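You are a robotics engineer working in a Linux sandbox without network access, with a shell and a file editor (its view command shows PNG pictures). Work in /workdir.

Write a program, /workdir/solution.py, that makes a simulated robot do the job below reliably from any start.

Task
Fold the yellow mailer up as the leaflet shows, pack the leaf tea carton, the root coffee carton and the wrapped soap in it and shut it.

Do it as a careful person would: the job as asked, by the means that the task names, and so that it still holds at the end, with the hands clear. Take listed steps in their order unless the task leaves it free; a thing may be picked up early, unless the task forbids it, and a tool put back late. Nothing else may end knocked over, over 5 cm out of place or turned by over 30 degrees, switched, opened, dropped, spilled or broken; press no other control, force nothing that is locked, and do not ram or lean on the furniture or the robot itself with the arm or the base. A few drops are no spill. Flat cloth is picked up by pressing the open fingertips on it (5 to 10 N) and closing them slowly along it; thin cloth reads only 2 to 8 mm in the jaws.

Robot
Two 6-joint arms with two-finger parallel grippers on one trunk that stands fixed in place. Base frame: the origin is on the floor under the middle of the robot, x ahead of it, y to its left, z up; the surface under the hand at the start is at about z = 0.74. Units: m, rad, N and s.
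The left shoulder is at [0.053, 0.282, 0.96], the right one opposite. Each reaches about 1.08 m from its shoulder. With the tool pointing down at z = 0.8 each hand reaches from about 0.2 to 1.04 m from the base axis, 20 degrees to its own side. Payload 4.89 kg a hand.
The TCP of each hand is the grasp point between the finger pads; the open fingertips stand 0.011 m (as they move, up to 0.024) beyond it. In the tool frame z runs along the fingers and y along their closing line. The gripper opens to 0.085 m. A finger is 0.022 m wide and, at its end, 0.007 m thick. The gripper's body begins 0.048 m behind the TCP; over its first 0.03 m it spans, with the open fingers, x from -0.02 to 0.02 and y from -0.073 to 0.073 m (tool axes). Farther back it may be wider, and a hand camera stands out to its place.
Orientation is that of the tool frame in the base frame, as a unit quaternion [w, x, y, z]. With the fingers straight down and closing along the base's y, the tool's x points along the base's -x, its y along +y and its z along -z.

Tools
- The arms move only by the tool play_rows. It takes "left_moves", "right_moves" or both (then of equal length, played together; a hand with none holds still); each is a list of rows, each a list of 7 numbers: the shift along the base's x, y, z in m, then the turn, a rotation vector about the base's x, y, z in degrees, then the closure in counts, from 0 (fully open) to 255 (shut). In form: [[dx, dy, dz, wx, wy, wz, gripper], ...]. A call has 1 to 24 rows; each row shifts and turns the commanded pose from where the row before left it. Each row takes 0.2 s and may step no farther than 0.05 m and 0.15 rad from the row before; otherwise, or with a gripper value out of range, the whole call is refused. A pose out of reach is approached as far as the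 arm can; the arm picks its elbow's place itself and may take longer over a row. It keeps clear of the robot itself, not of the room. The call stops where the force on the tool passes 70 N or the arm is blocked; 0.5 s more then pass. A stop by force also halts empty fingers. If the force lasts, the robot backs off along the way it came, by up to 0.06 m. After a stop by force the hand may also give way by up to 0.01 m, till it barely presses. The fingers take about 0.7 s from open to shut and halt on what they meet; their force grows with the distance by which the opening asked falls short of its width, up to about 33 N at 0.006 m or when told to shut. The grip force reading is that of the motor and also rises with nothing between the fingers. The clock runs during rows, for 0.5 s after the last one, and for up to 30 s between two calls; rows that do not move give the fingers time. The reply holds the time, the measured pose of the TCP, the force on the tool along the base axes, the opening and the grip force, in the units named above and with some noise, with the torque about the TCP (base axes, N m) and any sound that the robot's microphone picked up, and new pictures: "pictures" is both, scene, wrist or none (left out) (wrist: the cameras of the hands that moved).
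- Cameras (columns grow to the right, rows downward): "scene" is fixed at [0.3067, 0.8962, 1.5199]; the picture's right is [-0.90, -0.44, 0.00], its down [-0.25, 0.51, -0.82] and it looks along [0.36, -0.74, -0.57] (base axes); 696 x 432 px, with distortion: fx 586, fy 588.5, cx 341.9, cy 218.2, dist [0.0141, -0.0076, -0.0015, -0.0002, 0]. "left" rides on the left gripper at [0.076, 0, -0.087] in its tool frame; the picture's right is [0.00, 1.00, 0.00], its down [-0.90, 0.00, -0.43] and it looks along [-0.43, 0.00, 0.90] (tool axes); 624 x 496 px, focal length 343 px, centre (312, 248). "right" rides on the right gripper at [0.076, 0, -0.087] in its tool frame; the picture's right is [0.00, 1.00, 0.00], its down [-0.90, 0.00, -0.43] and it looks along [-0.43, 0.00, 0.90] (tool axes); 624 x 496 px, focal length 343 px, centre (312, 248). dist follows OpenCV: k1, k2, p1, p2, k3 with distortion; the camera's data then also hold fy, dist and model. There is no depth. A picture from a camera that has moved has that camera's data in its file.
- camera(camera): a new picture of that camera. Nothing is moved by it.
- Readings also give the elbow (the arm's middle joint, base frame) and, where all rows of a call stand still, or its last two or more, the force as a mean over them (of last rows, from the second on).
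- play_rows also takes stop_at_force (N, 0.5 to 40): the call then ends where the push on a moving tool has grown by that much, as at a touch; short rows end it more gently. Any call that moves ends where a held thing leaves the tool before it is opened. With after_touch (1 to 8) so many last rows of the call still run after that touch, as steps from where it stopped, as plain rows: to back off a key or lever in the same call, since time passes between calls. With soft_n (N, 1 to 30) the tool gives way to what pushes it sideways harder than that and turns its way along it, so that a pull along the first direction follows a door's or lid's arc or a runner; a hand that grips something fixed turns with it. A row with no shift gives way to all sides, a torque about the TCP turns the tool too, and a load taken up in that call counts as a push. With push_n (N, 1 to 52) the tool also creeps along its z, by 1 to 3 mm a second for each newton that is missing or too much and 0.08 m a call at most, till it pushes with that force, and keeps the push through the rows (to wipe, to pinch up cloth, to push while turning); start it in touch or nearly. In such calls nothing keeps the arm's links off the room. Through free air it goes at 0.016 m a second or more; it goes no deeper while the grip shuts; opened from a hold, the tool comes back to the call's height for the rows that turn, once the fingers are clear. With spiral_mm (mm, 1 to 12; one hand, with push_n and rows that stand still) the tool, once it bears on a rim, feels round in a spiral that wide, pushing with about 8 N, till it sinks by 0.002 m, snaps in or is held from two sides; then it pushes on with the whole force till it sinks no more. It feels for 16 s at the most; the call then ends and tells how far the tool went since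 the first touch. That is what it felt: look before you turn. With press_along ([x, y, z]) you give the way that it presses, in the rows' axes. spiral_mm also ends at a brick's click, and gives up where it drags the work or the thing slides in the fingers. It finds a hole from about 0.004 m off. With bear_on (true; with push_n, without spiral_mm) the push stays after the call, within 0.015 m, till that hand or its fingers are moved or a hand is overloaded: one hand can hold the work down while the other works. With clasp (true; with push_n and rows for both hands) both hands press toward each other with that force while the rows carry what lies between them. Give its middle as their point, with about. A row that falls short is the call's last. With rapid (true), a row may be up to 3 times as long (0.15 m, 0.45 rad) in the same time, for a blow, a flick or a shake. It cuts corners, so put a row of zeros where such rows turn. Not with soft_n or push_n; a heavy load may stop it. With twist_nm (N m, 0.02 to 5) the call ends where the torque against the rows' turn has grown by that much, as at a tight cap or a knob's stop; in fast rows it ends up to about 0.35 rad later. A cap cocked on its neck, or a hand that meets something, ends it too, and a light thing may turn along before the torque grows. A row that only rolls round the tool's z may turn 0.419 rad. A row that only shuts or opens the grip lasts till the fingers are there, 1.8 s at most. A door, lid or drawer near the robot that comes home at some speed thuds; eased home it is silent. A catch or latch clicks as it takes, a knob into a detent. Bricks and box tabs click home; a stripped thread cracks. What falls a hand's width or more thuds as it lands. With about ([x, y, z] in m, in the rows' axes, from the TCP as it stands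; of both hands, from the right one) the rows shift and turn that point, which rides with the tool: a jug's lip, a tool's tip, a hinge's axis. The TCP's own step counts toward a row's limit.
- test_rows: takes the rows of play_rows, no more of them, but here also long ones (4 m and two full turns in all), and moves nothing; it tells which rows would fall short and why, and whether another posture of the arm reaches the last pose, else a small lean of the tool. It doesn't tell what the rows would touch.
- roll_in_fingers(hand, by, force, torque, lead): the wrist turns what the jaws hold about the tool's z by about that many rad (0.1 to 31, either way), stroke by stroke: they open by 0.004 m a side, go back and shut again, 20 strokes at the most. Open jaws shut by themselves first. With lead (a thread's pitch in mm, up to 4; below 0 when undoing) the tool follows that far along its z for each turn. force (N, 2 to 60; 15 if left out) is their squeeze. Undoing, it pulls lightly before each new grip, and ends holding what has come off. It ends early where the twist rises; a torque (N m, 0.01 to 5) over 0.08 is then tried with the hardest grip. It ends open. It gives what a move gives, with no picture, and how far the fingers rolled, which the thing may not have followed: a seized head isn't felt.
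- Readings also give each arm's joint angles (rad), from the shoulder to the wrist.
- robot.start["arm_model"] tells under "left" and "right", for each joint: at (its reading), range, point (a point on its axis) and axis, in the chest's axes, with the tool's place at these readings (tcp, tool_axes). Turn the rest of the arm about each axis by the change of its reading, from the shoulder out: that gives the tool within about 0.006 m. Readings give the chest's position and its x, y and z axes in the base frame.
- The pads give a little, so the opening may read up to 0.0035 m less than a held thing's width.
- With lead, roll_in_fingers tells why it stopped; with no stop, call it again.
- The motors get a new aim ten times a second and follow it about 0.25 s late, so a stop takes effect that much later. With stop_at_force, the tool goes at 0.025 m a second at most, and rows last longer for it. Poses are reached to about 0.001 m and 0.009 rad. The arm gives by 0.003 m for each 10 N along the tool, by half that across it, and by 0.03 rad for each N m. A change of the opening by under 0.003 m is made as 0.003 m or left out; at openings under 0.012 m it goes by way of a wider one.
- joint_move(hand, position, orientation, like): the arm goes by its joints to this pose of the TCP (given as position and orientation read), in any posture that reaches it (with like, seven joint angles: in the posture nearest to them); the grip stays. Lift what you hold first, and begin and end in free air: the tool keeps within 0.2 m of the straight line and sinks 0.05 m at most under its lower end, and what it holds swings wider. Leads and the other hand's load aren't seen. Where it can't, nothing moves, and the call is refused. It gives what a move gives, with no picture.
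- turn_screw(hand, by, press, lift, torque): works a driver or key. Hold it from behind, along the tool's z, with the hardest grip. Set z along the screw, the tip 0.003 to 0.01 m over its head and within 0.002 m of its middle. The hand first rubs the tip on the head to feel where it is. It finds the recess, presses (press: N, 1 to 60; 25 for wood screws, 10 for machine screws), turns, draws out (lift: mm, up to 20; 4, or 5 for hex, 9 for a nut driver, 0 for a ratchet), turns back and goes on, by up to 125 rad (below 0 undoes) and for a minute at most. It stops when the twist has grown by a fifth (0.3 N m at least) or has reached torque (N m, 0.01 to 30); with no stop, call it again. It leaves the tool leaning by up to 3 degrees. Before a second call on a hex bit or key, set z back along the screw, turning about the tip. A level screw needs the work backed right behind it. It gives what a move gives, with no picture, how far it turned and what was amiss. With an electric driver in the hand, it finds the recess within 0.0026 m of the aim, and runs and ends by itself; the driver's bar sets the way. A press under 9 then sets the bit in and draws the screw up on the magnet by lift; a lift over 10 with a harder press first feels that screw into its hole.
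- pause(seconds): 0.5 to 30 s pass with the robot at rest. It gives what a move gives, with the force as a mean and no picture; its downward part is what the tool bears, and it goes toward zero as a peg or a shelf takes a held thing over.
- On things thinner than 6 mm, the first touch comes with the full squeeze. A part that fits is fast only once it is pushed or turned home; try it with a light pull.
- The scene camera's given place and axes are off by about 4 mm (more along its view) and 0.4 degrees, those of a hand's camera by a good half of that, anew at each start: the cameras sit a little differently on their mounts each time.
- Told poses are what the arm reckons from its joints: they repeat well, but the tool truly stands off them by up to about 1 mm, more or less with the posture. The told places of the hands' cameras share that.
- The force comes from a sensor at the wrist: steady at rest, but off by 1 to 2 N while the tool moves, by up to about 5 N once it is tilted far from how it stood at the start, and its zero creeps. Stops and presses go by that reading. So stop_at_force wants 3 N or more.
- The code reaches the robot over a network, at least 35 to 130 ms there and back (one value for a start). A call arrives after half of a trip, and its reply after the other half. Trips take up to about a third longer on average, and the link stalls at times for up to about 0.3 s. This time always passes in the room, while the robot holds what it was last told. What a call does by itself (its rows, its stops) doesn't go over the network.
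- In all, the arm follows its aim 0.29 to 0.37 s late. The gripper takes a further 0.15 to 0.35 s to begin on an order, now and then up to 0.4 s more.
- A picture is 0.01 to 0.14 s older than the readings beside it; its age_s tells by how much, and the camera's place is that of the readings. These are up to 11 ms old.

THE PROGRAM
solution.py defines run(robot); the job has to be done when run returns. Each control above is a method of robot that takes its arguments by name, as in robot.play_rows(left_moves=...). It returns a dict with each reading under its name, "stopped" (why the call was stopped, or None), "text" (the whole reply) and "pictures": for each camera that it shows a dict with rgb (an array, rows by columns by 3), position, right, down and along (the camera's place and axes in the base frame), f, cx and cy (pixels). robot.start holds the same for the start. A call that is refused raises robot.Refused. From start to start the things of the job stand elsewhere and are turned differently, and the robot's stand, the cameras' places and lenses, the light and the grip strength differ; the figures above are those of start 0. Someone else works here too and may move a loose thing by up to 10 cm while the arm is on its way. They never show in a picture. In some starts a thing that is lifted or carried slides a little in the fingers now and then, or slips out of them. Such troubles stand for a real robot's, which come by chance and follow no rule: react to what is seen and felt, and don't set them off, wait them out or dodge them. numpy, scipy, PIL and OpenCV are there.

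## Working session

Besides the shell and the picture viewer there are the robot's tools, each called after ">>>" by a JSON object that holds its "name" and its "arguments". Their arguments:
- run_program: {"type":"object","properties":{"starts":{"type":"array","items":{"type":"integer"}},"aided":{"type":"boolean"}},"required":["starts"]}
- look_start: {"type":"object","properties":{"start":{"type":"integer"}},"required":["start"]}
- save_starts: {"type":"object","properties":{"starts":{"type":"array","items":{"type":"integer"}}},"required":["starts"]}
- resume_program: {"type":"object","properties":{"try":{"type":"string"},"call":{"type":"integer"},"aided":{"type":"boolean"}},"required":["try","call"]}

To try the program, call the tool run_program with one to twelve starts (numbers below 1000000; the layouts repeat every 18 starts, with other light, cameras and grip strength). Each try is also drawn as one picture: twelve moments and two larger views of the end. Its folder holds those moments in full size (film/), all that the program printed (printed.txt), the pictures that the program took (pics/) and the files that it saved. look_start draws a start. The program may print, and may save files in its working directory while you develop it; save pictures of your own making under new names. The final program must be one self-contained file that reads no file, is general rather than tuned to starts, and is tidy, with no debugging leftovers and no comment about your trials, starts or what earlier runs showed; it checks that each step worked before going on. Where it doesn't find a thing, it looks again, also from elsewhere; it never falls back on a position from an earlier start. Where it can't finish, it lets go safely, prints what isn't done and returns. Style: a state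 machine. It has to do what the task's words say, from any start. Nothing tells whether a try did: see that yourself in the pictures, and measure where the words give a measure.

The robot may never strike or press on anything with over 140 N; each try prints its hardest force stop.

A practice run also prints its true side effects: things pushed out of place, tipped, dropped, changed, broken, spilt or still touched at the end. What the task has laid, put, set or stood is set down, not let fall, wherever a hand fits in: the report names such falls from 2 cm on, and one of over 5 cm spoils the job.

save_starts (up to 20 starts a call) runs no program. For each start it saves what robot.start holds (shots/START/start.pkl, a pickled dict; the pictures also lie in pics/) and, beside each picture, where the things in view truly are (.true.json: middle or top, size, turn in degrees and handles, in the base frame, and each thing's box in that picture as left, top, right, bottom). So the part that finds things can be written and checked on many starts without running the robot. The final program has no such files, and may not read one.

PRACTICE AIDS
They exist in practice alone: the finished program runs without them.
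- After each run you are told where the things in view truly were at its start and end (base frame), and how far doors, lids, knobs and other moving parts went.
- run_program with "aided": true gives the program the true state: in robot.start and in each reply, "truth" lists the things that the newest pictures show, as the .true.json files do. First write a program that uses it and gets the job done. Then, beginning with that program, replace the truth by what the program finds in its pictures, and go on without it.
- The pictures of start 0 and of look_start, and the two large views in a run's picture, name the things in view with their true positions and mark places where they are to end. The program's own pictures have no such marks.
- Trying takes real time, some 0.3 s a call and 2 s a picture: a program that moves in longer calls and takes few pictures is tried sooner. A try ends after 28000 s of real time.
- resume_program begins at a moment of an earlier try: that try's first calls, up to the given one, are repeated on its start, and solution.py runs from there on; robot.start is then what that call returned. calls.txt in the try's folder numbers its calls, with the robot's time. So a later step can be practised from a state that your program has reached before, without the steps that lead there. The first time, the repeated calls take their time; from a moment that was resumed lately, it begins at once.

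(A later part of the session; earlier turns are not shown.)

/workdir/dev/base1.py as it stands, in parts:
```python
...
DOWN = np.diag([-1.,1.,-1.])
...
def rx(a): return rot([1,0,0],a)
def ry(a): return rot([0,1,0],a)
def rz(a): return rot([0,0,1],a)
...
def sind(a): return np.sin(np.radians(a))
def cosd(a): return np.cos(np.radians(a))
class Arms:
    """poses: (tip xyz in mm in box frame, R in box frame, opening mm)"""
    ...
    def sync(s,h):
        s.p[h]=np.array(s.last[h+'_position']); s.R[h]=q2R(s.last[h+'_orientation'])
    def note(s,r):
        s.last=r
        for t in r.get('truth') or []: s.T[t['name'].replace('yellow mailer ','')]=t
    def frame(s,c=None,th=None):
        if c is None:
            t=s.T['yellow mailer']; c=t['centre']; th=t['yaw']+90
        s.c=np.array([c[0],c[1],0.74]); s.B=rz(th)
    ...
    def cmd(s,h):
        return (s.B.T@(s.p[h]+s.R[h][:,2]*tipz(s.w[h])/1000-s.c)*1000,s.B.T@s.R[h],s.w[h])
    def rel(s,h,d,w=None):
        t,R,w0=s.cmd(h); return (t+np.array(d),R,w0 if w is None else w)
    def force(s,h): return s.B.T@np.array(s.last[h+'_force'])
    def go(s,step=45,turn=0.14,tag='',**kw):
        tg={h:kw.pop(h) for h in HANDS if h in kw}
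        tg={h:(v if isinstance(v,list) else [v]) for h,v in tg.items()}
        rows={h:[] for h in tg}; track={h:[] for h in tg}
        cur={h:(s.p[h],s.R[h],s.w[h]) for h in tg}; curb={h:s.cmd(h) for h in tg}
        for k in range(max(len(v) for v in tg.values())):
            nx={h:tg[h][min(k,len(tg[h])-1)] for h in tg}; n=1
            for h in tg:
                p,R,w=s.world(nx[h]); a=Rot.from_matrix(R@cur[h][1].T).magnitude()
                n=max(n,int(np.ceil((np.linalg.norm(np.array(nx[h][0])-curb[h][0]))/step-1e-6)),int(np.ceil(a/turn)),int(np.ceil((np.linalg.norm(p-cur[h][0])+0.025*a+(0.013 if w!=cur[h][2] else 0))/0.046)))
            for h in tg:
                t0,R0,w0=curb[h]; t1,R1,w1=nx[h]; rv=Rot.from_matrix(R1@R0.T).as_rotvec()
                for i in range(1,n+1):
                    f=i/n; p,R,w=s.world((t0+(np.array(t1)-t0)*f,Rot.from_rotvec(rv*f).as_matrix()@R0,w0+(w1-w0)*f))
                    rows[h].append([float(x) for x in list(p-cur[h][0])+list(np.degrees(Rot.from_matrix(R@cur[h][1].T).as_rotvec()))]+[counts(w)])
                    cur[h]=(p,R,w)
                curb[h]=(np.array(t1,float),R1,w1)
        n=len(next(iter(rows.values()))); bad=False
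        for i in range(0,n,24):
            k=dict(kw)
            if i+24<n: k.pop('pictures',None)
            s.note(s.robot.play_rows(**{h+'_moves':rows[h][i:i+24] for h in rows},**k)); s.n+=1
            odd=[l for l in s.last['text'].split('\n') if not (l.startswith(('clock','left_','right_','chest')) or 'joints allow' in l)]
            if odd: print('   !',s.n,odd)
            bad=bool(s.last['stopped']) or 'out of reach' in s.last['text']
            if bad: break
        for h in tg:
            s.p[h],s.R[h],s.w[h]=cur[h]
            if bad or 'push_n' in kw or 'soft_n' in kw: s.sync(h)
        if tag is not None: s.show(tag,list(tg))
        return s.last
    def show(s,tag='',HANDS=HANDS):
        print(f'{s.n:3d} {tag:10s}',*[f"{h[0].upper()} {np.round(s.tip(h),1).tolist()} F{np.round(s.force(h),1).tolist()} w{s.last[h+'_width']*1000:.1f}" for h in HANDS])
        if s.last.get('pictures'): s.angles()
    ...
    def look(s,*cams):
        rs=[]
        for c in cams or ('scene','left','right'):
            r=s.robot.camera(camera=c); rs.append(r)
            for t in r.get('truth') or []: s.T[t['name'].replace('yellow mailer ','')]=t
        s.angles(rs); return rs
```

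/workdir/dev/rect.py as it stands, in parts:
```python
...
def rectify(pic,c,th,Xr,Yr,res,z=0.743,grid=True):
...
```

View /workdir/tmp/layouts.png

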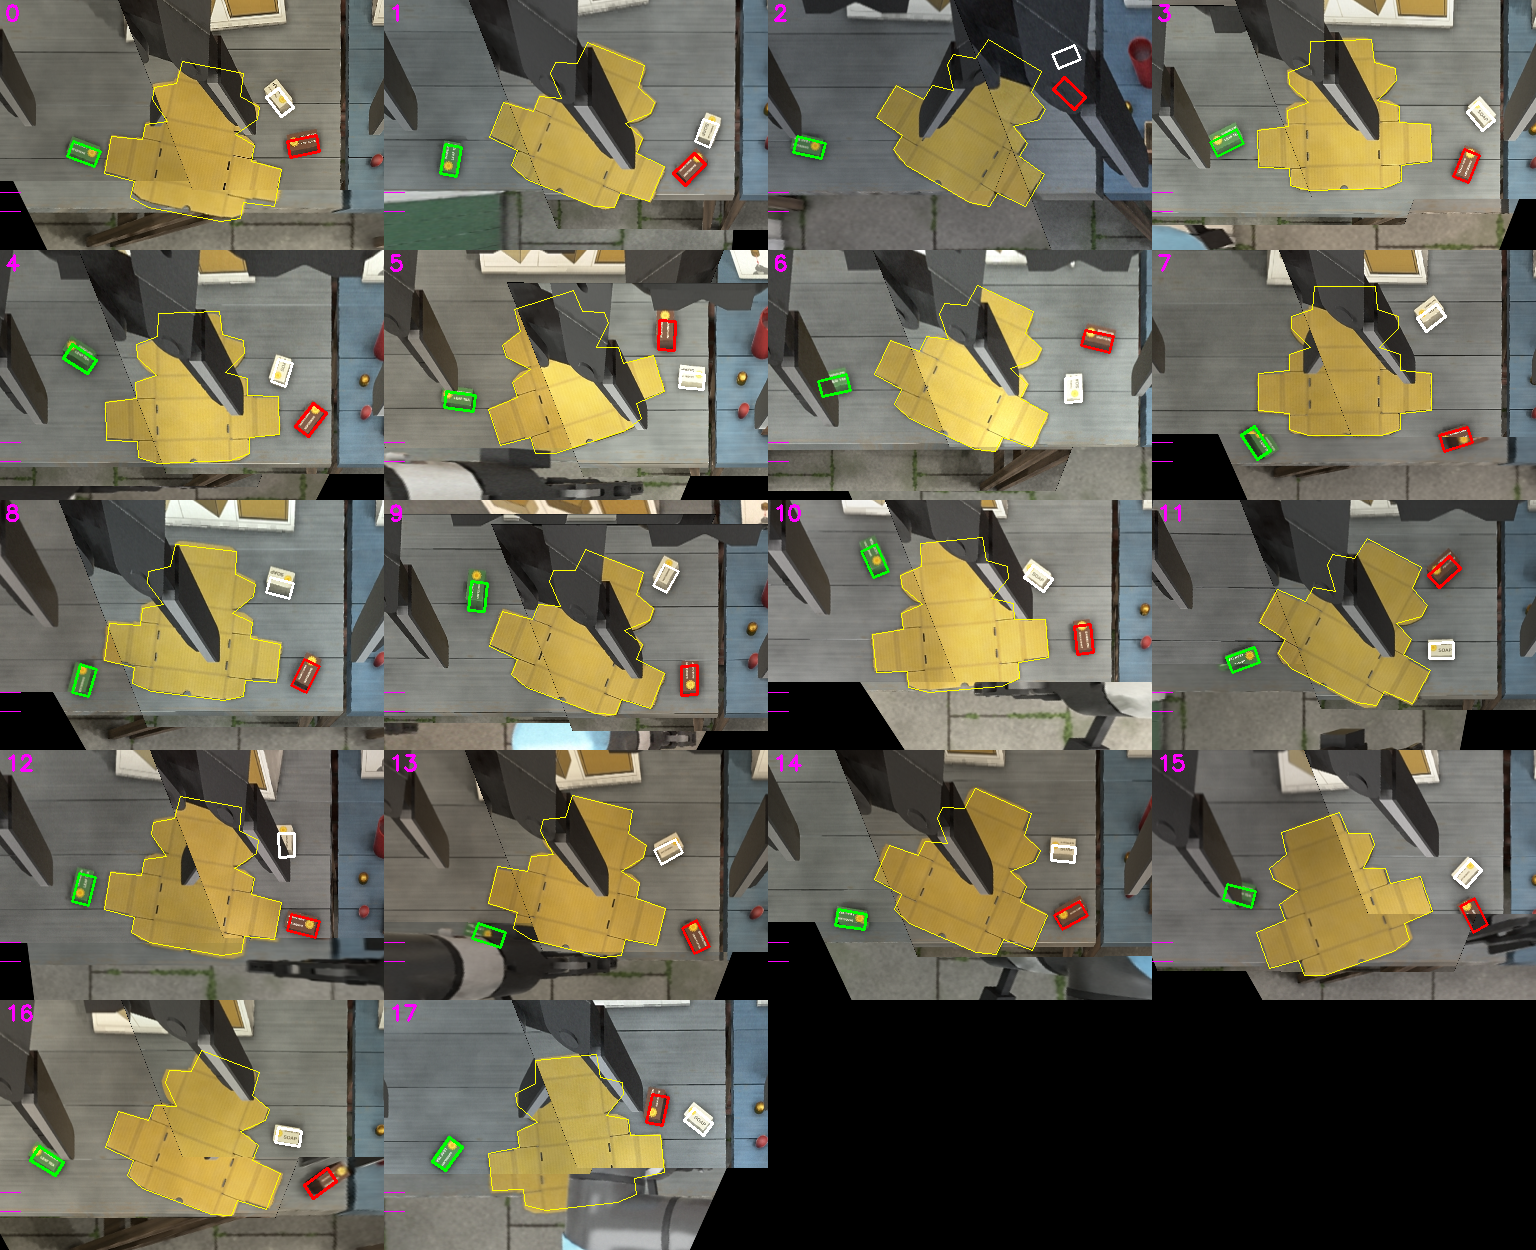

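```bash
cd /workdir
python3 - <<'E'
import numpy as np, cv2, pickle, sys
sys.path.insert(0,'dev')
from rect import *
st=pickle.load(open('shots/10/start.pkl','rb'))
ims=[rectify(st['pictures'][c],(0.7,0.15),0,(-0.1,0.1),(-0.5,0.5),0.001,z=0.74) for c in ('scene','left','right')]
cv2.imwrite('tmp/a.png',np.vstack(ims))
print(st['left_position'],st['right_position'])
E
```

```text
[0.6359, 0.3028, 1.0717] [0.6384, -0.2118, 1.0561]
```

View /workdir/tmp/a.png

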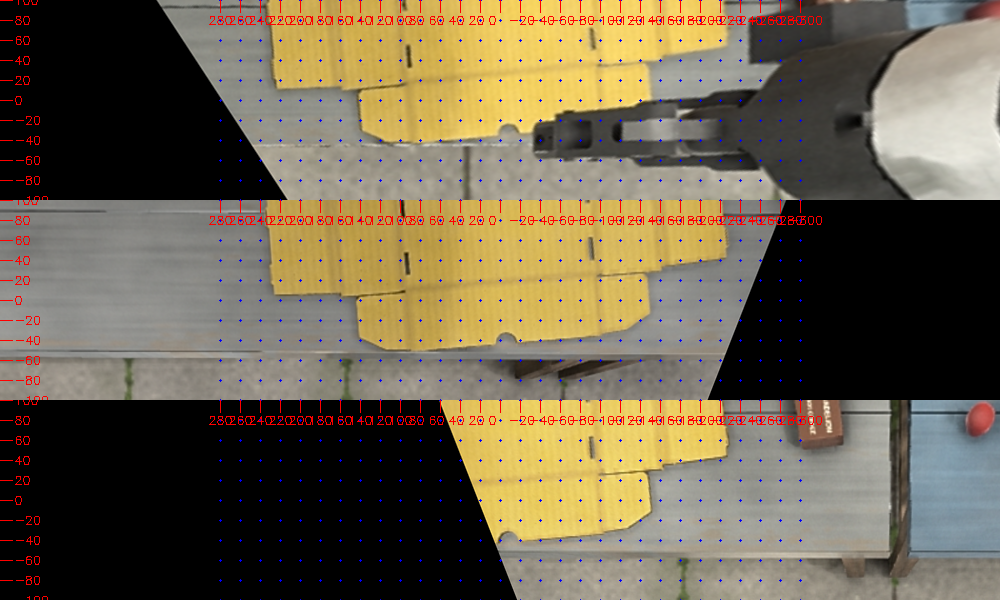

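```bash
cd /workdir && cat > dev/ops2.py <<'E'
SIDE={'left':1,'right':-1}; OTHER={'left':'right','right':'left'}
UP=np.array([0,0,1.])
EDGE=0.648
def V(*a): return np.array(a,float)
def locate(A,*cams):
    rs=A.look(*cams)
    T={t['name'].replace('yellow mailer ',''):t for r in rs for t in r['truth']}
    ref={'front wall':(-54,0),'back wall':(54,0),'left outer wall':(0,98.3),'right outer wall':(0,-98.3)}
    a=[(0,0)];b=[T['yellow mailer']['centre'][:2]]
    for n,p in ref.items():
        if n in T: a.append(p); b.append(T[n]['pivot'][:2])
    a=np.array(a)/1000;b=np.array(b); th0=T['yellow mailer']['yaw']+90
    da=a-a.mean(0);db=b-b.mean(0)
    th=np.degrees(np.arctan2((da[:,0]*db[:,1]-da[:,1]*db[:,0]).sum(),(da*db).sum())) if len(a)>1 else th0
    th=np.clip(th,th0-.5,th0+.5)
    A.frame(b.mean(0)-rz(th)[:2,:2]@a.mean(0),th)
def lean(a): return ry(-a)@DOWN
def press(A,h,xy,R,w,force=28,above=12):
    low=3+11*abs(R[2,0])+(w/2+4.7)*abs(R[2,1])
    A.go(**{h:(V(*xy,low+above),R,w)},tag=None); f0=A.force(h)[2]
    A.go(**{h:(V(*xy,low-force/4),R,w)},step=6,tag='press')
    for i in range(3):
        f=A.force(h)[2]-f0
        if f>force*0.8: break
        A.go(**{h:A.rel(h,[0,0,-(force-f)/3])},step=5,tag='press')
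def drag(A,h,at,c,th):
    """slide the pressed blank so that its frame becomes (c, th)"""
    t,R,w=A.cmd(h); c0=A.c.copy(); B0=A.B.copy(); A.frame(c,th)
    A.go(**{h:(t,R,w)},step=10,turn=0.06,tag='drag')
def wait(A,s): A.note(A.robot.pause(seconds=s))
def side(s,e,yaw=0): return rz(s*yaw)@rx(-s*(90-e))@rz(90*s)@DOWN
E
cat > dev/x.py <<'E'
def run(robot):
    A=Arms(robot); locate(A,'scene')
    A.go(left=(V(20,0,80),DOWN,85),tag=None)
    press(A,'left',(20,0),DOWN,85,15)
    drag(A,'left',None,(EDGE+0.065,A.c[1]),0)
    A.go(left=A.rel('left',[0,0,80]),tag=None)
    locate(A,'scene','left')
    H=lean(68); R=side(1,15)
    A.go(left=[(V(100,200,150),rz(90)@DOWN,0),(V(170,175,70),R,0)],right=[A.cmd('right'),(V(-110,0,60),H,85)],tag='ready')
    A.go(right=(V(-100,0,20),H,85),left=(V(170,160,42),R,0),tag=None)
    A.go(right=(V(-100,0,13-13),H,85),step=4,tag='tip',pictures='both')
    A.go(left=(V(170,104,42),R,0),step=20,tag='rod',pictures='both')
    A.go(right=(V(-100,0,25),H,85),step=5,tag='untip',pictures='both')
    A.go(right=(V(-100,0,40),H,85),tag=None)
    press(A,'right',(-20,0),H,85,28,above=25)
    A.look()
E
cat dev/base1.py dev/ops2.py dev/x.py > solution.py
```

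```text
(no output)
```

>>> {"name": "run_program", "arguments": {"starts": [10], "aided": true}}

```text
start 10: the program ran to its end; ended at 28 s after 23 calls; force stops 0; side effects: gift box is still touched; gift box left dust is still touched; picture: runs/017_start10/film.png
truly, at the start (base frame, m): yellow mailer middle [0.772, 0.152, 0.741], turned -85.0 degrees; leaf tea carton middle [0.992, 0.375, 0.75], turned 24.0 degrees; yellow mailer inside top [0.776, 0.153, 0.743], turned -85.0 degrees; root coffee carton middle [0.789, -0.168, 0.75], turned -173.0 degrees; wrapped soap middle [0.947, -0.05, 0.749], turned -126.0 degrees; yellow mailer left front ear middle [0.679, 0.263, 0.741], turned to -0.0 degrees (shut 90.0, open 0.0); crank knob middle [0.772, -0.325, 0.754], turned -90.0 degrees; yellow mailer left wall top middle [0.758, 0.315, 0.741], turned to 0.0 degrees (shut 90.0, open 0.0); yellow mailer left outer wall middle [0.761, 0.281, 0.741], turned to -0.0 degrees (shut 90.0, open 0.0); yellow mailer left inner wall middle [0.755, 0.348, 0.741], turned to 0.0 degrees (shut 90.0, open 0.0); yellow mailer front wall middle [0.688, 0.145, 0.741], turned to 0.0 degrees (shut 90.0, open 0.0); mill drawer middle [0.753, -0.405, 0.758], turned -90.0 degrees; yellow mailer right inner wall middle [0.789, -0.043, 0.741], turned to 0.0 degrees (shut 90.0, open 0.0); yellow mailer left back ear middle [0.844, 0.278, 0.741], turned to 0.0 degrees (shut 90.0, open 0.0); knurled nut middle [0.862, -0.325, 0.748], turned -90.0 degrees; yellow mailer right front ear middle [0.699, 0.027, 0.741], turned to -0.0 degrees (shut 90.0, open 0.0)
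truly, at the end (base frame, m): yellow mailer middle [0.714, 0.15, 0.741], turned -90.0 degrees; leaf tea carton middle [0.992, 0.375, 0.75], turned 24.0 degrees; yellow mailer inside top [0.718, 0.15, 0.743], turned -90.0 degrees; root coffee carton middle [0.789, -0.168, 0.75], turned -173.0 degrees; wrapped soap middle [0.947, -0.05, 0.749], turned -126.0 degrees; yellow mailer left lid wing middle [0.869, 0.26, 0.791], turned to 13.3 degrees (shut 90.0, open 0.0); yellow mailer front wall middle [0.63, 0.15, 0.742], turned to 1.3 degrees (shut 90.0, open 0.0); yellow mailer left back ear middle [0.795, 0.27, 0.751], turned to 0.0 degrees (shut 90.0, open 0.0); yellow mailer back wall middle [0.797, 0.151, 0.752], turned to 19.9 degrees (shut 90.0, open 0.0); yellow mailer lid middle [0.872, 0.152, 0.787], turned to 7.5 degrees (shut 90.0, open 0.0); yellow mailer left outer wall middle [0.713, 0.279, 0.742], turned to 0.4 degrees (shut 90.0, open 0.0); yellow mailer left front ear middle [0.63, 0.268, 0.742], turned to 0.0 degrees (shut 90.0, open 0.0); yellow mailer right outer wall middle [0.716, 0.021, 0.742], turned to 0.8 degrees (shut 90.0, open 0.0); yellow mailer right front ear middle [0.632, 0.031, 0.743], turned to 1.4 degrees (shut 90.0, open 0.0); yellow mailer tuck flap middle [0.943, 0.152, 0.823], turned to -0.0 degrees (shut 90.0, open 0.0); yellow mailer right back ear middle [0.797, 0.032, 0.751], turned to 0.1 degrees (shut 90.0, open 0.0)
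truly, parts that move: yellow mailer left front ear turns from 90 (shut) to 0 (open) degrees: -0 at the start, -0 to -0 on the way, 0 at the end; yellow mailer left wall top turns from 90 (shut) to 0 (open) degrees: 0 at the start, 0 to 0 on the way, 0 at the end; yellow mailer left outer wall turns from 90 (shut) to 0 (open) degrees: -0 at the start, -0 to 0.4 on the way, 0.4 at the end; yellow mailer left inner wall turns from 90 (shut) to 0 (open) degrees: 0 at the start, 0 to 0 on the way, -0 at the end; yellow mailer front wall turns from 90 (shut) to 0 (open) degrees: 0 at the start, -3.1 to 2.4 on the way, 1.3 at the end; yellow mailer right inner wall turns from 90 (shut) to 0 (open) degrees: 0 at the start, 0 to 0 on the way, 0 at the end; yellow mailer left back ear turns from 90 (shut) to 0 (open) degrees: 0 at the start, 0 to 0 on the way, 0 at the end; yellow mailer right front ear turns from 90 (shut) to 0 (open) degrees: -0 at the start, -0 to 2.5 on the way, 1.4 at the end
       ([0.772, 0.152, 0.741], -85.0, 0) 
  3 press      L [20.2, 0.2, 2.6] F[-2.3, 0.5, 5.7] w85.2
  4 press      L [20.2, 0.2, 2.5] F[-4.1, 1.2, 12.0] w85.5
  5 press      L [20.4, 0.2, 2.5] F[-5.3, 1.4, 14.1] w85.5
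  6 drag       L [22.5, -0.2, 2.1] F[4.1, 0.0, 11.6] w87.6
   ! 7 ['stopped in row 2 (left hand): the held thing left the tool; the commanded pose is now the measured one']
       ([0.717, 0.151, 0.742], -89.0, 0) 
  8 ready      L [170.5, 175.2, 70.2] F[-1.5, 3.3, -0.1] w0.0 R [-109.4, -0.4, 60.3] F[-1.2, -3.3, 2.2] w85.2
 10 tip        R [-99.6, 0.1, 0.5] F[-0.8, -2.7, 3.9] w85.2
       ([0.713, 0.151, 0.764], -89.0, 18) FW=-3
 11 rod        L [170.8, 103.5, 42.3] F[-1.1, 3.3, -0.4] w0.0
       ([0.713, 0.151, 0.764], -89.0, 18) FW=-3
 12 untip      R [-99.8, 0.1, 25.3] F[-1.7, -2.6, 1.8] w85.2
       ([0.714, 0.151, 0.762], -89.0, 13) FW=-1 LLW=1 RFE=2
 15 press      R [-18.3, 0.2, 14.1] F[0.6, -3.9, 16.8] w85.2
 16 press      R [-18.2, 0.1, 12.6] F[0.9, -5.0, 22.6] w85.5
 17 press      R [-18.3, 0.1, 12.6] F[-0.1, -5.5, 27.6] w85.5
       ([0.714, 0.15, 0.741], -90.0, 0) BW=20 FW=1 LLW=13 L=8 RFE=1 ROW=1
```

View /workdir/runs/017_start10/film.png

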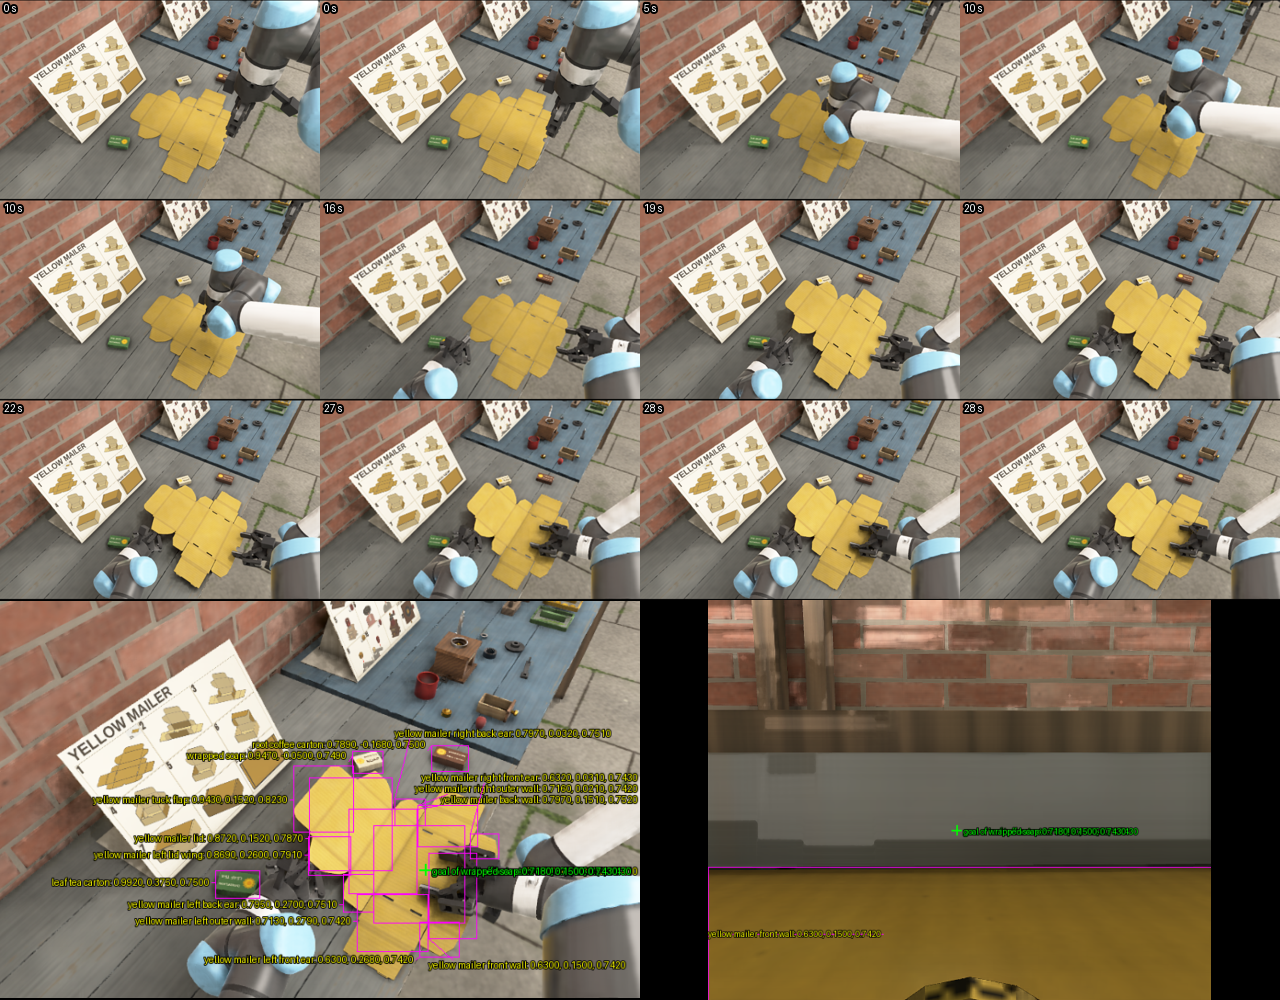

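```bash
cd /workdir && python3 - <<'E'
s=open('dev/base1.py').read()
s=s.replace("rows={h:[] for h in tg}; track={h:[] for h in tg}","rows={h:[] for h in tg}; track=[]")
s=s.replace("            for h in tg:\n                t0,R0,w0=curb[h]","            track+=[k]*n\n            for h in tg:\n                t0,R0,w0=curb[h]")
s=s.replace("            if bad: break\n","""            if s.last['stopped'] and 'left the tool' in s.last['text']:
                k=track[i+int(re.search(r'stopped in row (\\d+)',s.last['text'])[1])-1]
                for h in tg: s.sync(h)
                return s.go(step,turn,tag,**{h:v[min(k,len(v)-1):] for h,v in tg.items()},**kw)
            if bad: break
""")
s=s.replace("import numpy as np, cv2,","import re, numpy as np, cv2,")
open('dev/base1.py','w').write(s)
E
cat > dev/x.py <<'E'
def run(robot):
    A=Arms(robot); locate(A,'scene')
    H=lean(68); R=side(1,15)
    arc=lambda a,r=122:(V(54+r*cosd(a),104,r*sind(a)),R,0)
    A.go(left=[arc(a) for a in range(25,91,5)],tag='90',pictures='scene')
    A.go(left=[arc(a) for a in range(95,126,5)],tag='125',pictures='scene')
    A.go(left=[arc(a) for a in (130,135)],tag='135',pictures='scene')
    A.go(left=[arc(a) for a in (140,)],tag='140',pictures='scene')
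    wait(A,4); A.show(); A.look()
    A.go(left=[arc(a) for a in range(130,69,-10)],tag='back',pictures='scene')
    A.go(left=A.rel('left',[0,80,40]),right=[A.rel('right',[0,0,15]),A.rel('right',[-130,0,15])],tag=None)
    A.look()
E
cat dev/base1.py dev/ops2.py dev/x.py > solution.py; tail -5 runs/017_start10/calls.txt
```

```text
19 27.1 s play_rows
20 28.1 s play_rows
21 28.2 s camera
22 28.3 s camera
23 28.4 s camera
```

>>> {"name": "resume_program", "arguments": {"try": "runs/017_start10", "call": 20, "aided": true}}

```text
start 10: the program ran to its end; ended at 46 s after 14 calls; force stops 0; side effects: none; picture: runs/018_start10/film.png
truly, at the start (base frame, m): yellow mailer middle [0.772, 0.152, 0.741], turned -85.0 degrees; leaf tea carton middle [0.992, 0.375, 0.75], turned 24.0 degrees; yellow mailer inside top [0.776, 0.153, 0.743], turned -85.0 degrees; root coffee carton middle [0.789, -0.168, 0.75], turned -173.0 degrees; wrapped soap middle [0.947, -0.05, 0.749], turned -126.0 degrees; yellow mailer left front ear middle [0.679, 0.263, 0.741], turned to -0.0 degrees (shut 90.0, open 0.0); crank knob middle [0.772, -0.325, 0.754], turned -90.0 degrees; yellow mailer left wall top middle [0.758, 0.315, 0.741], turned to 0.0 degrees (shut 90.0, open 0.0); yellow mailer left outer wall middle [0.761, 0.281, 0.741], turned to -0.0 degrees (shut 90.0, open 0.0); yellow mailer left inner wall middle [0.755, 0.348, 0.741], turned to 0.0 degrees (shut 90.0, open 0.0); yellow mailer front wall middle [0.688, 0.145, 0.741], turned to 0.0 degrees (shut 90.0, open 0.0); mill drawer middle [0.753, -0.405, 0.758], turned -90.0 degrees; yellow mailer right inner wall middle [0.789, -0.043, 0.741], turned to 0.0 degrees (shut 90.0, open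 0.0); yellow mailer left back ear middle [0.844, 0.278, 0.741], turned to 0.0 degrees (shut 90.0, open 0.0); knurled nut middle [0.862, -0.325, 0.748], turned -90.0 degrees; yellow mailer right front ear middle [0.699, 0.027, 0.741], turned to -0.0 degrees (shut 90.0, open 0.0)
truly, at the end (base frame, m): yellow mailer middle [0.709, 0.15, 0.741], turned -89.0 degrees; leaf tea carton middle [0.992, 0.375, 0.75], turned 24.0 degrees; yellow mailer inside top [0.713, 0.15, 0.743], turned -89.0 degrees; root coffee carton middle [0.789, -0.168, 0.75], turned -173.0 degrees; wrapped soap middle [0.947, -0.05, 0.749], turned -126.0 degrees; yellow mailer front wall middle [0.625, 0.149, 0.742], turned to 0.2 degrees (shut 90.0, open 0.0); yellow mailer left lid wing middle [0.785, 0.26, 0.853], turned to 1.5 degrees (shut 90.0, open 0.0); yellow mailer left front ear middle [0.625, 0.268, 0.742], turned to 0.0 degrees (shut 90.0, open 0.0); yellow mailer right front ear middle [0.627, 0.03, 0.742], turned to 1.3 degrees (shut 90.0, open 0.0); yellow mailer left back ear middle [0.769, 0.269, 0.77], turned to -1.0 degrees (shut 90.0, open 0.0); yellow mailer left inner wall middle [0.707, 0.346, 0.742], turned to 0.0 degrees (shut 90.0, open 0.0); yellow mailer left wall top middle [0.707, 0.312, 0.742], turned to 0.0 degrees (shut 90.0, open 0.0); yellow mailer left outer wall middle [0.708, 0.279, 0.742], turned to 0.0 degrees (shut 90.0, open 0.0); yellow mailer right outer wall middle [0.71, 0.021, 0.741], turned to 0.0 degrees (shut 90.0, open 0.0); yellow mailer tuck flap middle [0.802, 0.15, 0.93], turned to -0.0 degrees (shut 90.0, open 0.0); yellow mailer back wall middle [0.77, 0.15, 0.771], turned to 77.5 degrees (shut 90.0, open 0.0)
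truly, parts that move: yellow mailer left front ear turns from 90 (shut) to 0 (open) degrees: -0 at the start, -0 to -0 on the way, 0 at the end; yellow mailer left wall top turns from 90 (shut) to 0 (open) degrees: 0 at the start, 0 to 0 on the way, 0 at the end; yellow mailer left outer wall turns from 90 (shut) to 0 (open) degrees: -0 at the start, -0 to 0.4 on the way, 0 at the end; yellow mailer left inner wall turns from 90 (shut) to 0 (open) degrees: 0 at the start, 0 to 0 on the way, 0 at the end; yellow mailer front wall turns from 90 (shut) to 0 (open) degrees: 0 at the start, -3.1 to 2.4 on the way, 0.2 at the end; yellow mailer right inner wall turns from 90 (shut) to 0 (open) degrees: 0 at the start, 0 to 0 on the way, 0 at the end; yellow mailer left back ear turns from 90 (shut) to 0 (open) degrees: 0 at the start, -7.4 to 0 on the way, -1 at the end; yellow mailer right front ear turns from 90 (shut) to 0 (open) degrees: -0 at the start, -0 to 2.5 on the way, 1.3 at the end
       ([0.714, 0.15, 0.741], -90.0, 0) BW=20 FW=1 LLW=13 L=8 RFE=1 ROW=1
  1 90         L [54.6, 103.7, 121.9] F[0.7, 3.3, -0.9] w0.0
       ([0.714, 0.15, 0.741], -90.0, 0) BW=91 FW=1 LLW=8 L=7 RFE=1 ROW=1
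  2 125        L [-15.5, 103.9, 100.1] F[0.2, 2.7, 0.4] w0.0
       ([0.714, 0.15, 0.741], -90.0, 0) BW=127 FW=1 LLW=6 L=7
  3 135        L [-31.6, 103.3, 86.8] F[1.0, 2.4, 1.7] w0.0
       ([0.714, 0.15, 0.741], -90.0, 0) BW=136 FW=1 LBE=-2 LLW=7 L=8
  4 140        L [-38.8, 103.5, 79.4] F[1.2, 3.3, 1.9] w0.0
       ([0.714, 0.15, 0.741], -90.0, 0) BW=138 FW=1 LBE=-7 LLW=13 L=11
  4            L [-38.8, 103.6, 79.3] F[0.4, 2.9, 2.4] w0.0 R [-15.5, 0.8, 12.7] F[0.6, -5.1, 27.7] w85.5
       ([0.714, 0.15, 0.741], -90.0, 0) BW=138 FW=1 LBE=-7 LLW=13 L=11
  5 back       L [95.6, 103.4, 114.6] F[-1.9, 3.0, -0.4] w0.0
       ([0.714, 0.15, 0.741], -90.0, 0) BW=79 FW=1 LBE=-1 LLW=2 L=1 RBE=-1 RFE=1
       ([0.709, 0.15, 0.741], -89.0, 0) BW=78 LBE=-1 LLW=2 RFE=1
```

```bash
cd /workdir && cat > dev/x.py <<'E'
def run(robot):
    A=Arms(robot); locate(A,'scene')
    H=lean(8); R=lean(60)
    A.go(left=[(V(40,230,200),rz(45)@DOWN,85),(V(-30,150,200),H,85),(V(0,35,80),H,85)],right=(V(-150,-55,20),R,0),tag=None)
    press(A,'left',(22,35),H,85,28)
    def arc(a,r=45):
        d=V(-cosd(a),0,sind(a)); n=V(sind(a),0,cosd(a))
        return (V(-54,-55,1.5)+r*d-n*(1.5+11*abs(R[:,0]@n)),R,0)
    A.go(right=[(V(-135,-55,-30),R,0),(V(-95,-55,-30),R,0)],tag='under')
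    A.go(right=[arc(a) for a in range(0,121,8)],tag='120',pictures='scene')
    A.go(right=[arc(a) for a in (128,135,140)],tag='140',pictures='scene')
    A.go(right=[arc(a) for a in (145,150)],tag='150',pictures='scene')
    A.go(right=[arc(a) for a in (155,160)],tag='160',pictures='scene')
    wait(A,4); A.show(); A.look()
    A.go(right=[arc(a) for a in range(150,69,-10)],tag='back',pictures='scene')
    A.go(right=A.rel('right',[-60,-40,30]),tag=None)
    A.look()
E
cat dev/base1.py dev/ops2.py dev/x.py > solution.py; tail -4 runs/018_start10/calls.txt
```

```text
31 45.5 s play_rows
32 45.6 s camera
33 45.7 s camera
34 45.8 s camera
```

>>> {"name": "resume_program", "arguments": {"try": "runs/018_start10", "call": 31, "aided": true}}

```text
start 10: the program ran to its end; ended at 73 s after 19 calls; force stops 0; side effects: gift box is still touched; picture: runs/019_start10/film.png
truly, at the start (base frame, m): yellow mailer middle [0.772, 0.152, 0.741], turned -85.0 degrees; leaf tea carton middle [0.992, 0.375, 0.75], turned 24.0 degrees; yellow mailer inside top [0.776, 0.153, 0.743], turned -85.0 degrees; root coffee carton middle [0.789, -0.168, 0.75], turned -173.0 degrees; wrapped soap middle [0.947, -0.05, 0.749], turned -126.0 degrees; yellow mailer left front ear middle [0.679, 0.263, 0.741], turned to -0.0 degrees (shut 90.0, open 0.0); crank knob middle [0.772, -0.325, 0.754], turned -90.0 degrees; yellow mailer left wall top middle [0.758, 0.315, 0.741], turned to 0.0 degrees (shut 90.0, open 0.0); yellow mailer left outer wall middle [0.761, 0.281, 0.741], turned to -0.0 degrees (shut 90.0, open 0.0); yellow mailer left inner wall middle [0.755, 0.348, 0.741], turned to 0.0 degrees (shut 90.0, open 0.0); yellow mailer front wall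 middle [0.688, 0.145, 0.741], turned to 0.0 degrees (shut 90.0, open 0.0); mill drawer middle [0.753, -0.405, 0.758], turned -90.0 degrees; yellow mailer right inner wall middle [0.789, -0.043, 0.741], turned to 0.0 degrees (shut 90.0, open 0.0); yellow mailer left back ear middle [0.844, 0.278, 0.741], turned to 0.0 degrees (shut 90.0, open 0.0); knurled nut middle [0.862, -0.325, 0.748], turned -90.0 degrees; yellow mailer right front ear middle [0.699, 0.027, 0.741], turned to -0.0 degrees (shut 90.0, open 0.0)
truly, at the end (base frame, m): yellow mailer middle [0.711, 0.149, 0.741], turned -89.0 degrees; leaf tea carton middle [0.992, 0.375, 0.75], turned 24.0 degrees; yellow mailer inside top [0.715, 0.149, 0.743], turned -89.0 degrees; root coffee carton middle [0.789, -0.168, 0.75], turned -173.0 degrees; wrapped soap middle [0.947, -0.05, 0.749], turned -126.0 degrees; yellow mailer back wall middle [0.772, 0.151, 0.771], turned to 77.2 degrees (shut 90.0, open 0.0); yellow mailer front wall middle [0.654, 0.148, 0.772], turned to 84.0 degrees (shut 90.0, open 0.0); yellow mailer left back ear middle [0.769, 0.269, 0.77], turned to -1.0 degrees (shut 90.0, open 0.0); yellow mailer left outer wall middle [0.708, 0.278, 0.742], turned to 0.0 degrees (shut 90.0, open 0.0); yellow mailer left front ear middle [0.648, 0.266, 0.77], turned to -7.9 degrees (shut 90.0, open 0.0); yellow mailer right front ear middle [0.653, 0.029, 0.77], turned to -7.9 degrees (shut 90.0, open 0.0); yellow mailer lid middle [0.789, 0.151, 0.852], turned to 1.1 degrees (shut 90.0, open 0.0); yellow mailer left wall top middle [0.707, 0.312, 0.742], turned to 0.0 degrees (shut 90.0, open 0.0); yellow mailer left lid wing middle [0.786, 0.26, 0.853], turned to 1.5 degrees (shut 90.0,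 open 0.0); yellow mailer right back ear middle [0.774, 0.032, 0.77], turned to -1.0 degrees (shut 90.0, open 0.0); yellow mailer left inner wall middle [0.706, 0.345, 0.742], turned to 0.0 degrees (shut 90.0, open 0.0)
truly, parts that move: yellow mailer left front ear turns from 90 (shut) to 0 (open) degrees: -0 at the start, -21.1 to -0 on the way, -7.9 at the end; yellow mailer left wall top turns from 90 (shut) to 0 (open) degrees: 0 at the start, 0 to 0 on the way, 0 at the end; yellow mailer left outer wall turns from 90 (shut) to 0 (open) degrees: -0 at the start, -0 to 0.4 on the way, 0 at the end; yellow mailer left inner wall turns from 90 (shut) to 0 (open) degrees: 0 at the start, 0 to 0 on the way, 0 at the end; yellow mailer front wall turns from 90 (shut) to 0 (open) degrees: 0 at the start, 0 to 144.1 on the way, 84 at the end; yellow mailer right inner wall turns from 90 (shut) to 0 (open) degrees: 0 at the start, 0 to 0 on the way, 0 at the end; yellow mailer left back ear turns from 90 (shut) to 0 (open) degrees: 0 at the start, -7.4 to 0 on the way, -1 at the end; yellow mailer right front ear turns from 90 (shut) to 0 (open) degrees: -0 at the start, -21.1 to 1.4 on the way, -7.9 at the end
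       ([0.709, 0.15, 0.741], -89.0, 0) BW=78 LBE=-1 LLW=2 RFE=1
  3 press      L [22.3, 35.1, 3.9] F[-1.8, 1.0, 12.9] w85.5
  4 press      L [22.3, 35.0, 3.7] F[-6.4, 1.5, 22.2] w85.5
  5 under      R [-96.4, -54.8, -29.6] F[-2.1, -2.6, 1.3] w0.0
  6 120        R [-34.3, -54.2, 43.9] F[-6.0, -1.6, 2.1] w0.0
       ([0.71, 0.149, 0.741], -89.0, 0) BW=77 FW=116 LBE=-1 LLW=2 L=1 RFE=1
  7 140        R [-25.0, -54.2, 38.1] F[-5.6, -2.4, 4.7] w0.0
       ([0.71, 0.149, 0.741], -89.0, 0) BW=77 FW=132 LBE=-1 L=1 RBE=-1
  8 150        R [-21.9, -54.3, 35.8] F[-9.9, -2.5, 7.7] w0.0
       ([0.71, 0.149, 0.741], -89.0, 0) BW=77 FW=137 LBE=-1 LFE=-5 L=1 RBE=-1 RFE=-5
  9 160        R [-18.7, -54.0, 33.0] F[-13.6, -5.0, 11.8] w0.0
       ([0.711, 0.149, 0.741], -89.0, 0) BW=77 FW=143 LBE=-1 LFE=-16 L=1 RBE=-1 RFE=-16
  9            L [23.7, 35.2, 3.7] F[-0.9, 0.9, 20.7] w85.5 R [-18.3, -54.2, 32.6] F[-10.8, -4.5, 10.7] w0.0
       ([0.711, 0.149, 0.741], -89.0, 0) BW=77 FW=144 LBE=-1 LFE=-21 LLW=2 L=1 RBE=-1 RFE=-21
 10 back       R [-80.0, -55.2, 41.4] F[-1.1, -2.6, 2.5] w0.0
       ([0.711, 0.149, 0.741], -89.0, 0) BW=77 FW=84 LBE=-1 LFE=-8 LLW=2 L=1 RFE=-8
       ([0.711, 0.149, 0.741], -89.0, 0) BW=77 FW=84 LBE=-1 LFE=-8 LLW=2 L=1 RBE=-1 RFE=-8
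```

```bash
cd /workdir && cat >> dev/ops2.py <<'E'
def out(s,a,b=0): return ry(-b)@rx(-s*a)@DOWN
def ears(A,h,walls=((1,62),(-1,57.5)),last=(26,64),hold=3):
    s=SIDE[h]; R=out(s,45,8)
    for m,X in walls:
        P=lambda g,u,z=35:(V(m*(X-g),s*u,z),R,0)
        A.go(**{h:[P(-25,170,45),P(-25,130)]},tag=None)
        A.go(**{h:[P(15,122),P(33,105),P(33,80),P(*last)]},step=10,tag='ear',pictures='both')
        wait(A,hold)
        A.go(**{h:[P(33,80),P(33,170,45)]},step=25,tag='off',pictures='both')
def sidehold(s): return rx(-s*30)@rz(-90*s)@DOWN
E
cat > dev/x.py <<'E'
def run(robot):
    A=Arms(robot); locate(A,'scene')
    A.go(left=A.rel('left',[0,0,-0.5]))
    drag(A,'left',None,(EDGE+0.023,A.c[1]),0)
    locate(A,'scene')
    A.go(right=[(V(-100,-190,70),out(-1,45,8),0)],tag=None)
    ears(A,'right')
    A.go(left=[A.rel('left',[-20,0,90]),(V(0,190,90),out(1,45,8),0)],right=[(V(-20,-170,110),out(-1,45,8),0),(V(-10,-100,110),sidehold(-1),20)],tag=None)
    A.go(right=(V(0,-50,80),sidehold(-1),20),tag=None)
    press(A,'right',(0,-20),sidehold(-1),20,25)
    locate(A,'scene')
    ears(A,'left')
    h='left'; s=1; R=lean(70)
    def arc(a,X,r=50):
        d=V(0,s*cosd(a),sind(a)); n=V(0,-s*sind(a),cosd(a))
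        return (V(X,s*98.3,1.5)+r*d-n*(1.5+13*sind(a)+18*cosd(a)),R,0)
    A.go(left=[(V(-90,170,40),R,0),(V(-80,148,-30),R,0),(V(-33,148,-30),R,0)],tag='under',pictures='scene')
    A.go(left=[arc(a,-33) for a in range(0,61,10)],tag='60',pictures='scene')
    A.go(left=[arc(a,-28) for a in range(70,91,10)],tag='90',pictures='scene')
    wait(A,3); A.look()
    A.go(left=[arc(a,-28) for a in range(80,39,-10)]+[arc(40,-80)],tag='off',pictures='scene')
E
cat dev/base1.py dev/ops2.py dev/x.py > solution.py; tail -4 runs/019_start10/calls.txt
```

```text
47 72.4 s play_rows
48 72.5 s camera
49 72.6 s camera
50 72.8 s camera
```

>>> {"name": "resume_program", "arguments": {"try": "runs/019_start10", "call": 47, "aided": true}}

```text
start 10: the program ran to its end; ended at 149 s after 37 calls; force stops 0; side effects: gift box is still touched; gift box front is still touched; picture: runs/020_start10/film.png
truly, at the start (base frame, m): yellow mailer middle [0.772, 0.152, 0.741], turned -85.0 degrees; leaf tea carton middle [0.992, 0.375, 0.75], turned 24.0 degrees; yellow mailer inside top [0.776, 0.153, 0.743], turned -85.0 degrees; root coffee carton middle [0.789, -0.168, 0.75], turned -173.0 degrees; wrapped soap middle [0.947, -0.05, 0.749], turned -126.0 degrees; yellow mailer left front ear middle [0.679, 0.263, 0.741], turned to -0.0 degrees (shut 90.0, open 0.0); crank knob middle [0.772, -0.325, 0.754], turned -90.0 degrees; yellow mailer left wall top middle [0.758, 0.315, 0.741], turned to 0.0 degrees (shut 90.0, open 0.0); yellow mailer left outer wall middle [0.761, 0.281, 0.741], turned to -0.0 degrees (shut 90.0, open 0.0); yellow mailer left inner wall middle [0.755, 0.348, 0.741], turned to 0.0 degrees (shut 90.0, open 0.0); yellow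 mailer front wall middle [0.688, 0.145, 0.741], turned to 0.0 degrees (shut 90.0, open 0.0); mill drawer middle [0.753, -0.405, 0.758], turned -90.0 degrees; yellow mailer right inner wall middle [0.789, -0.043, 0.741], turned to 0.0 degrees (shut 90.0, open 0.0); yellow mailer left back ear middle [0.844, 0.278, 0.741], turned to 0.0 degrees (shut 90.0, open 0.0); knurled nut middle [0.862, -0.325, 0.748], turned -90.0 degrees; yellow mailer right front ear middle [0.699, 0.027, 0.741], turned to -0.0 degrees (shut 90.0, open 0.0)
truly, at the end (base frame, m): yellow mailer middle [0.686, 0.15, 0.741], turned -81.0 degrees; leaf tea carton middle [0.992, 0.375, 0.75], turned 24.0 degrees; yellow mailer inside top [0.69, 0.151, 0.743], turned -81.0 degrees; root coffee carton middle [0.789, -0.168, 0.75], turned -173.0 degrees; wrapped soap middle [0.947, -0.05, 0.749], turned -126.0 degrees; yellow mailer front wall middle [0.624, 0.14, 0.77], turned to 72.6 degrees (shut 90.0, open 0.0); yellow mailer right back ear middle [0.743, 0.061, 0.777], turned to 86.5 degrees (shut 90.0, open 0.0); yellow mailer back wall middle [0.75, 0.16, 0.77], turned to 69.6 degrees (shut 90.0, open 0.0); yellow mailer left front ear middle [0.631, 0.24, 0.776], turned to 83.6 degrees (shut 90.0, open 0.0); yellow mailer right front ear middle [0.646, 0.023, 0.77], turned to 5.7 degrees (shut 90.0, open 0.0); yellow mailer right outer wall middle [0.707, 0.023, 0.742], turned to 0.1 degrees (shut 90.0, open 0.0); yellow mailer left wall top middle [0.663, 0.292, 0.787], turned to 0.1 degrees (shut 90.0, open 0.0); yellow mailer left outer wall middle [0.667, 0.268, 0.763], turned to 44.6 degrees (shut 90.0, open 0.0); yellow mailer left inner wall middle [0.659, 0.316, 0.81], turned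 to 0.0 degrees (shut 90.0, open 0.0); yellow mailer lid middle [0.779, 0.165, 0.848], turned to -0.4 degrees (shut 90.0, open 0.0); yellow mailer left back ear middle [0.712, 0.253, 0.777], turned to 84.1 degrees (shut 90.0, open 0.0)
truly, parts that move: yellow mailer left front ear turns from 90 (shut) to 0 (open) degrees: -0 at the start, -21.1 to 146.8 on the way, 83.6 at the end; yellow mailer left wall top turns from 90 (shut) to 0 (open) degrees: 0 at the start, 0 to 0.1 on the way, 0.1 at the end; yellow mailer left outer wall turns from 90 (shut) to 0 (open) degrees: -0 at the start, -0 to 84.1 on the way, 44.6 at the end; yellow mailer left inner wall turns from 90 (shut) to 0 (open) degrees: 0 at the start, 0 to 0 on the way, 0 at the end; yellow mailer front wall turns from 90 (shut) to 0 (open) degrees: 0 at the start, 0 to 144.1 on the way, 72.6 at the end; yellow mailer right inner wall turns from 90 (shut) to 0 (open) degrees: 0 at the start, 0 to 0.1 on the way, 0.1 at the end; yellow mailer left back ear turns from 90 (shut) to 0 (open) degrees: 0 at the start, -1 to 147.6 on the way, 84.1 at the end; yellow mailer right front ear turns from 90 (shut) to 0 (open) degrees: -0 at the start, -21.1 to 5.7 on the way, 5.7 at the end
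=84 LBE=-1 LFE=-8 LLW=2 L=1 RBE=-1 RFE=-8
  1            L [22.0, 35.6, 3.8] F[-1.4, 0.8, 21.5] w85.5
  2 drag       L [24.9, 35.3, 3.0] F[7.8, 0.3, 19.4] w87.6
       ([0.675, 0.148, 0.741], -90.0, 0) BW=74 FW=84 LBE=-1 LFE=-8 LLW=1 RBE=-1 RFE=-8
  5 ear        R [36.0, -64.9, 35.6] F[-1.8, 0.3, 1.5] w0.0
       ([0.673, 0.149, 0.741], -90.0, 0) BW=67 FW=84 LBE=-1 LFE=-8 RBE=152 RFE=-8 RLW=15
  6 off        R [29.5, -171.0, 45.1] F[-1.1, -0.2, 0.4] w0.0
       ([0.673, 0.149, 0.741], -90.0, 0) BW=67 FW=84 LBE=-1 LFE=-8 RBE=87 RFE=-8 RLW=15
  8 ear        R [-30.8, -65.0, 35.6] F[-2.0, -1.1, 1.7] w0.0
       ([0.685, 0.157, 0.741], -82.0, 0) BW=67 FW=116 LBE=-1 LFE=-8 LOW=1 RBE=87 RFE=3 RWT=1
  9 off        R [-24.4, -170.0, 45.1] F[-0.9, 0.7, 1.2] w0.0
       ([0.686, 0.156, 0.741], -82.0, 0) BW=67 FW=84 LBE=-1 LFE=-8 LOW=1 RBE=87 RFE=6 RWT=1
   ! 10 ['stopped in row 3 (left hand): the held thing left the tool; the commanded pose is now the measured one']
 14 press      R [0.3, -20.0, 8.3] F[-3.7, -1.4, 13.2] w11.1
 15 press      R [1.4, -19.9, 7.5] F[-1.2, -1.4, 17.7] w21.6
 16 press      R [1.4, -19.9, 7.4] F[-3.0, -2.2, 23.4] w21.6
       ([0.683, 0.155, 0.741], -81.0, 0) BW=67 FW=74 LBE=-1 LLW=1 RBE=87 RFE=6 RWT=1
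 18 ear        L [34.5, 63.8, 35.8] F[-0.8, 2.6, -0.9] w0.0
       ([0.685, 0.155, 0.741], -82.0, 0) BW=71 FW=74 LBE=148 LFE=-8 LLW=45 RBE=87 RFE=6
 19 off        L [29.1, 169.3, 45.4] F[-0.2, 1.1, -0.9] w0.0
       ([0.685, 0.155, 0.741], -82.0, 0) BW=70 FW=74 LBE=84 LFE=-8 LLW=45 RBE=87 RFE=6
 21 ear        L [-32.3, 64.2, 35.5] F[0.6, 3.1, -0.8] w0.0
       ([0.686, 0.149, 0.741], -81.0, 0) BW=70 FW=72 LBE=84 LFE=147 LLW=45 RBE=86 RFE=6
 22 off        L [-24.7, 170.3, 44.9] F[-0.7, 1.2, -1.4] w0.0
       ([0.686, 0.15, 0.741], -81.0, 0) BW=70 FW=72 LBE=84 LFE=84 RBE=86 RFE=6
 23 under      L [-33.6, 148.1, -29.6] F[-0.8, -1.4, -1.5] w0.0
       ([0.686, 0.15, 0.741], -81.0, 0) BW=70 FW=72 LBE=84 LFE=84 RBE=86 RFE=6
 24 60         L [-33.1, 142.8, 34.0] F[-0.5, -0.4, -3.6] w0.0
       ([0.686, 0.15, 0.741], -81.0, 0) BW=70 FW=72 LBE=84 LFE=84 LOW=53 RBE=86 RFE=6
 25 90         L [-28.0, 113.3, 52.4] F[-0.7, -0.1, -2.4] w0.0
       ([0.686, 0.15, 0.741], -81.0, 0) BW=70 FW=73 LBE=87 LFE=87 LOW=84 RBE=86 RFE=6
       ([0.686, 0.15, 0.741], -81.0, 0) BW=70 FW=73 LBE=87 LFE=87 LOW=84 RBE=86 RFE=6
 26 off        L [-80.0, 151.8, 15.7] F[-0.0, -1.5, -1.6] w0.0
       ([0.686, 0.15, 0.741], -81.0, 0) BW=70 FW=73 LBE=84 LFE=84 LOW=45 RBE=86 RFE=6
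```

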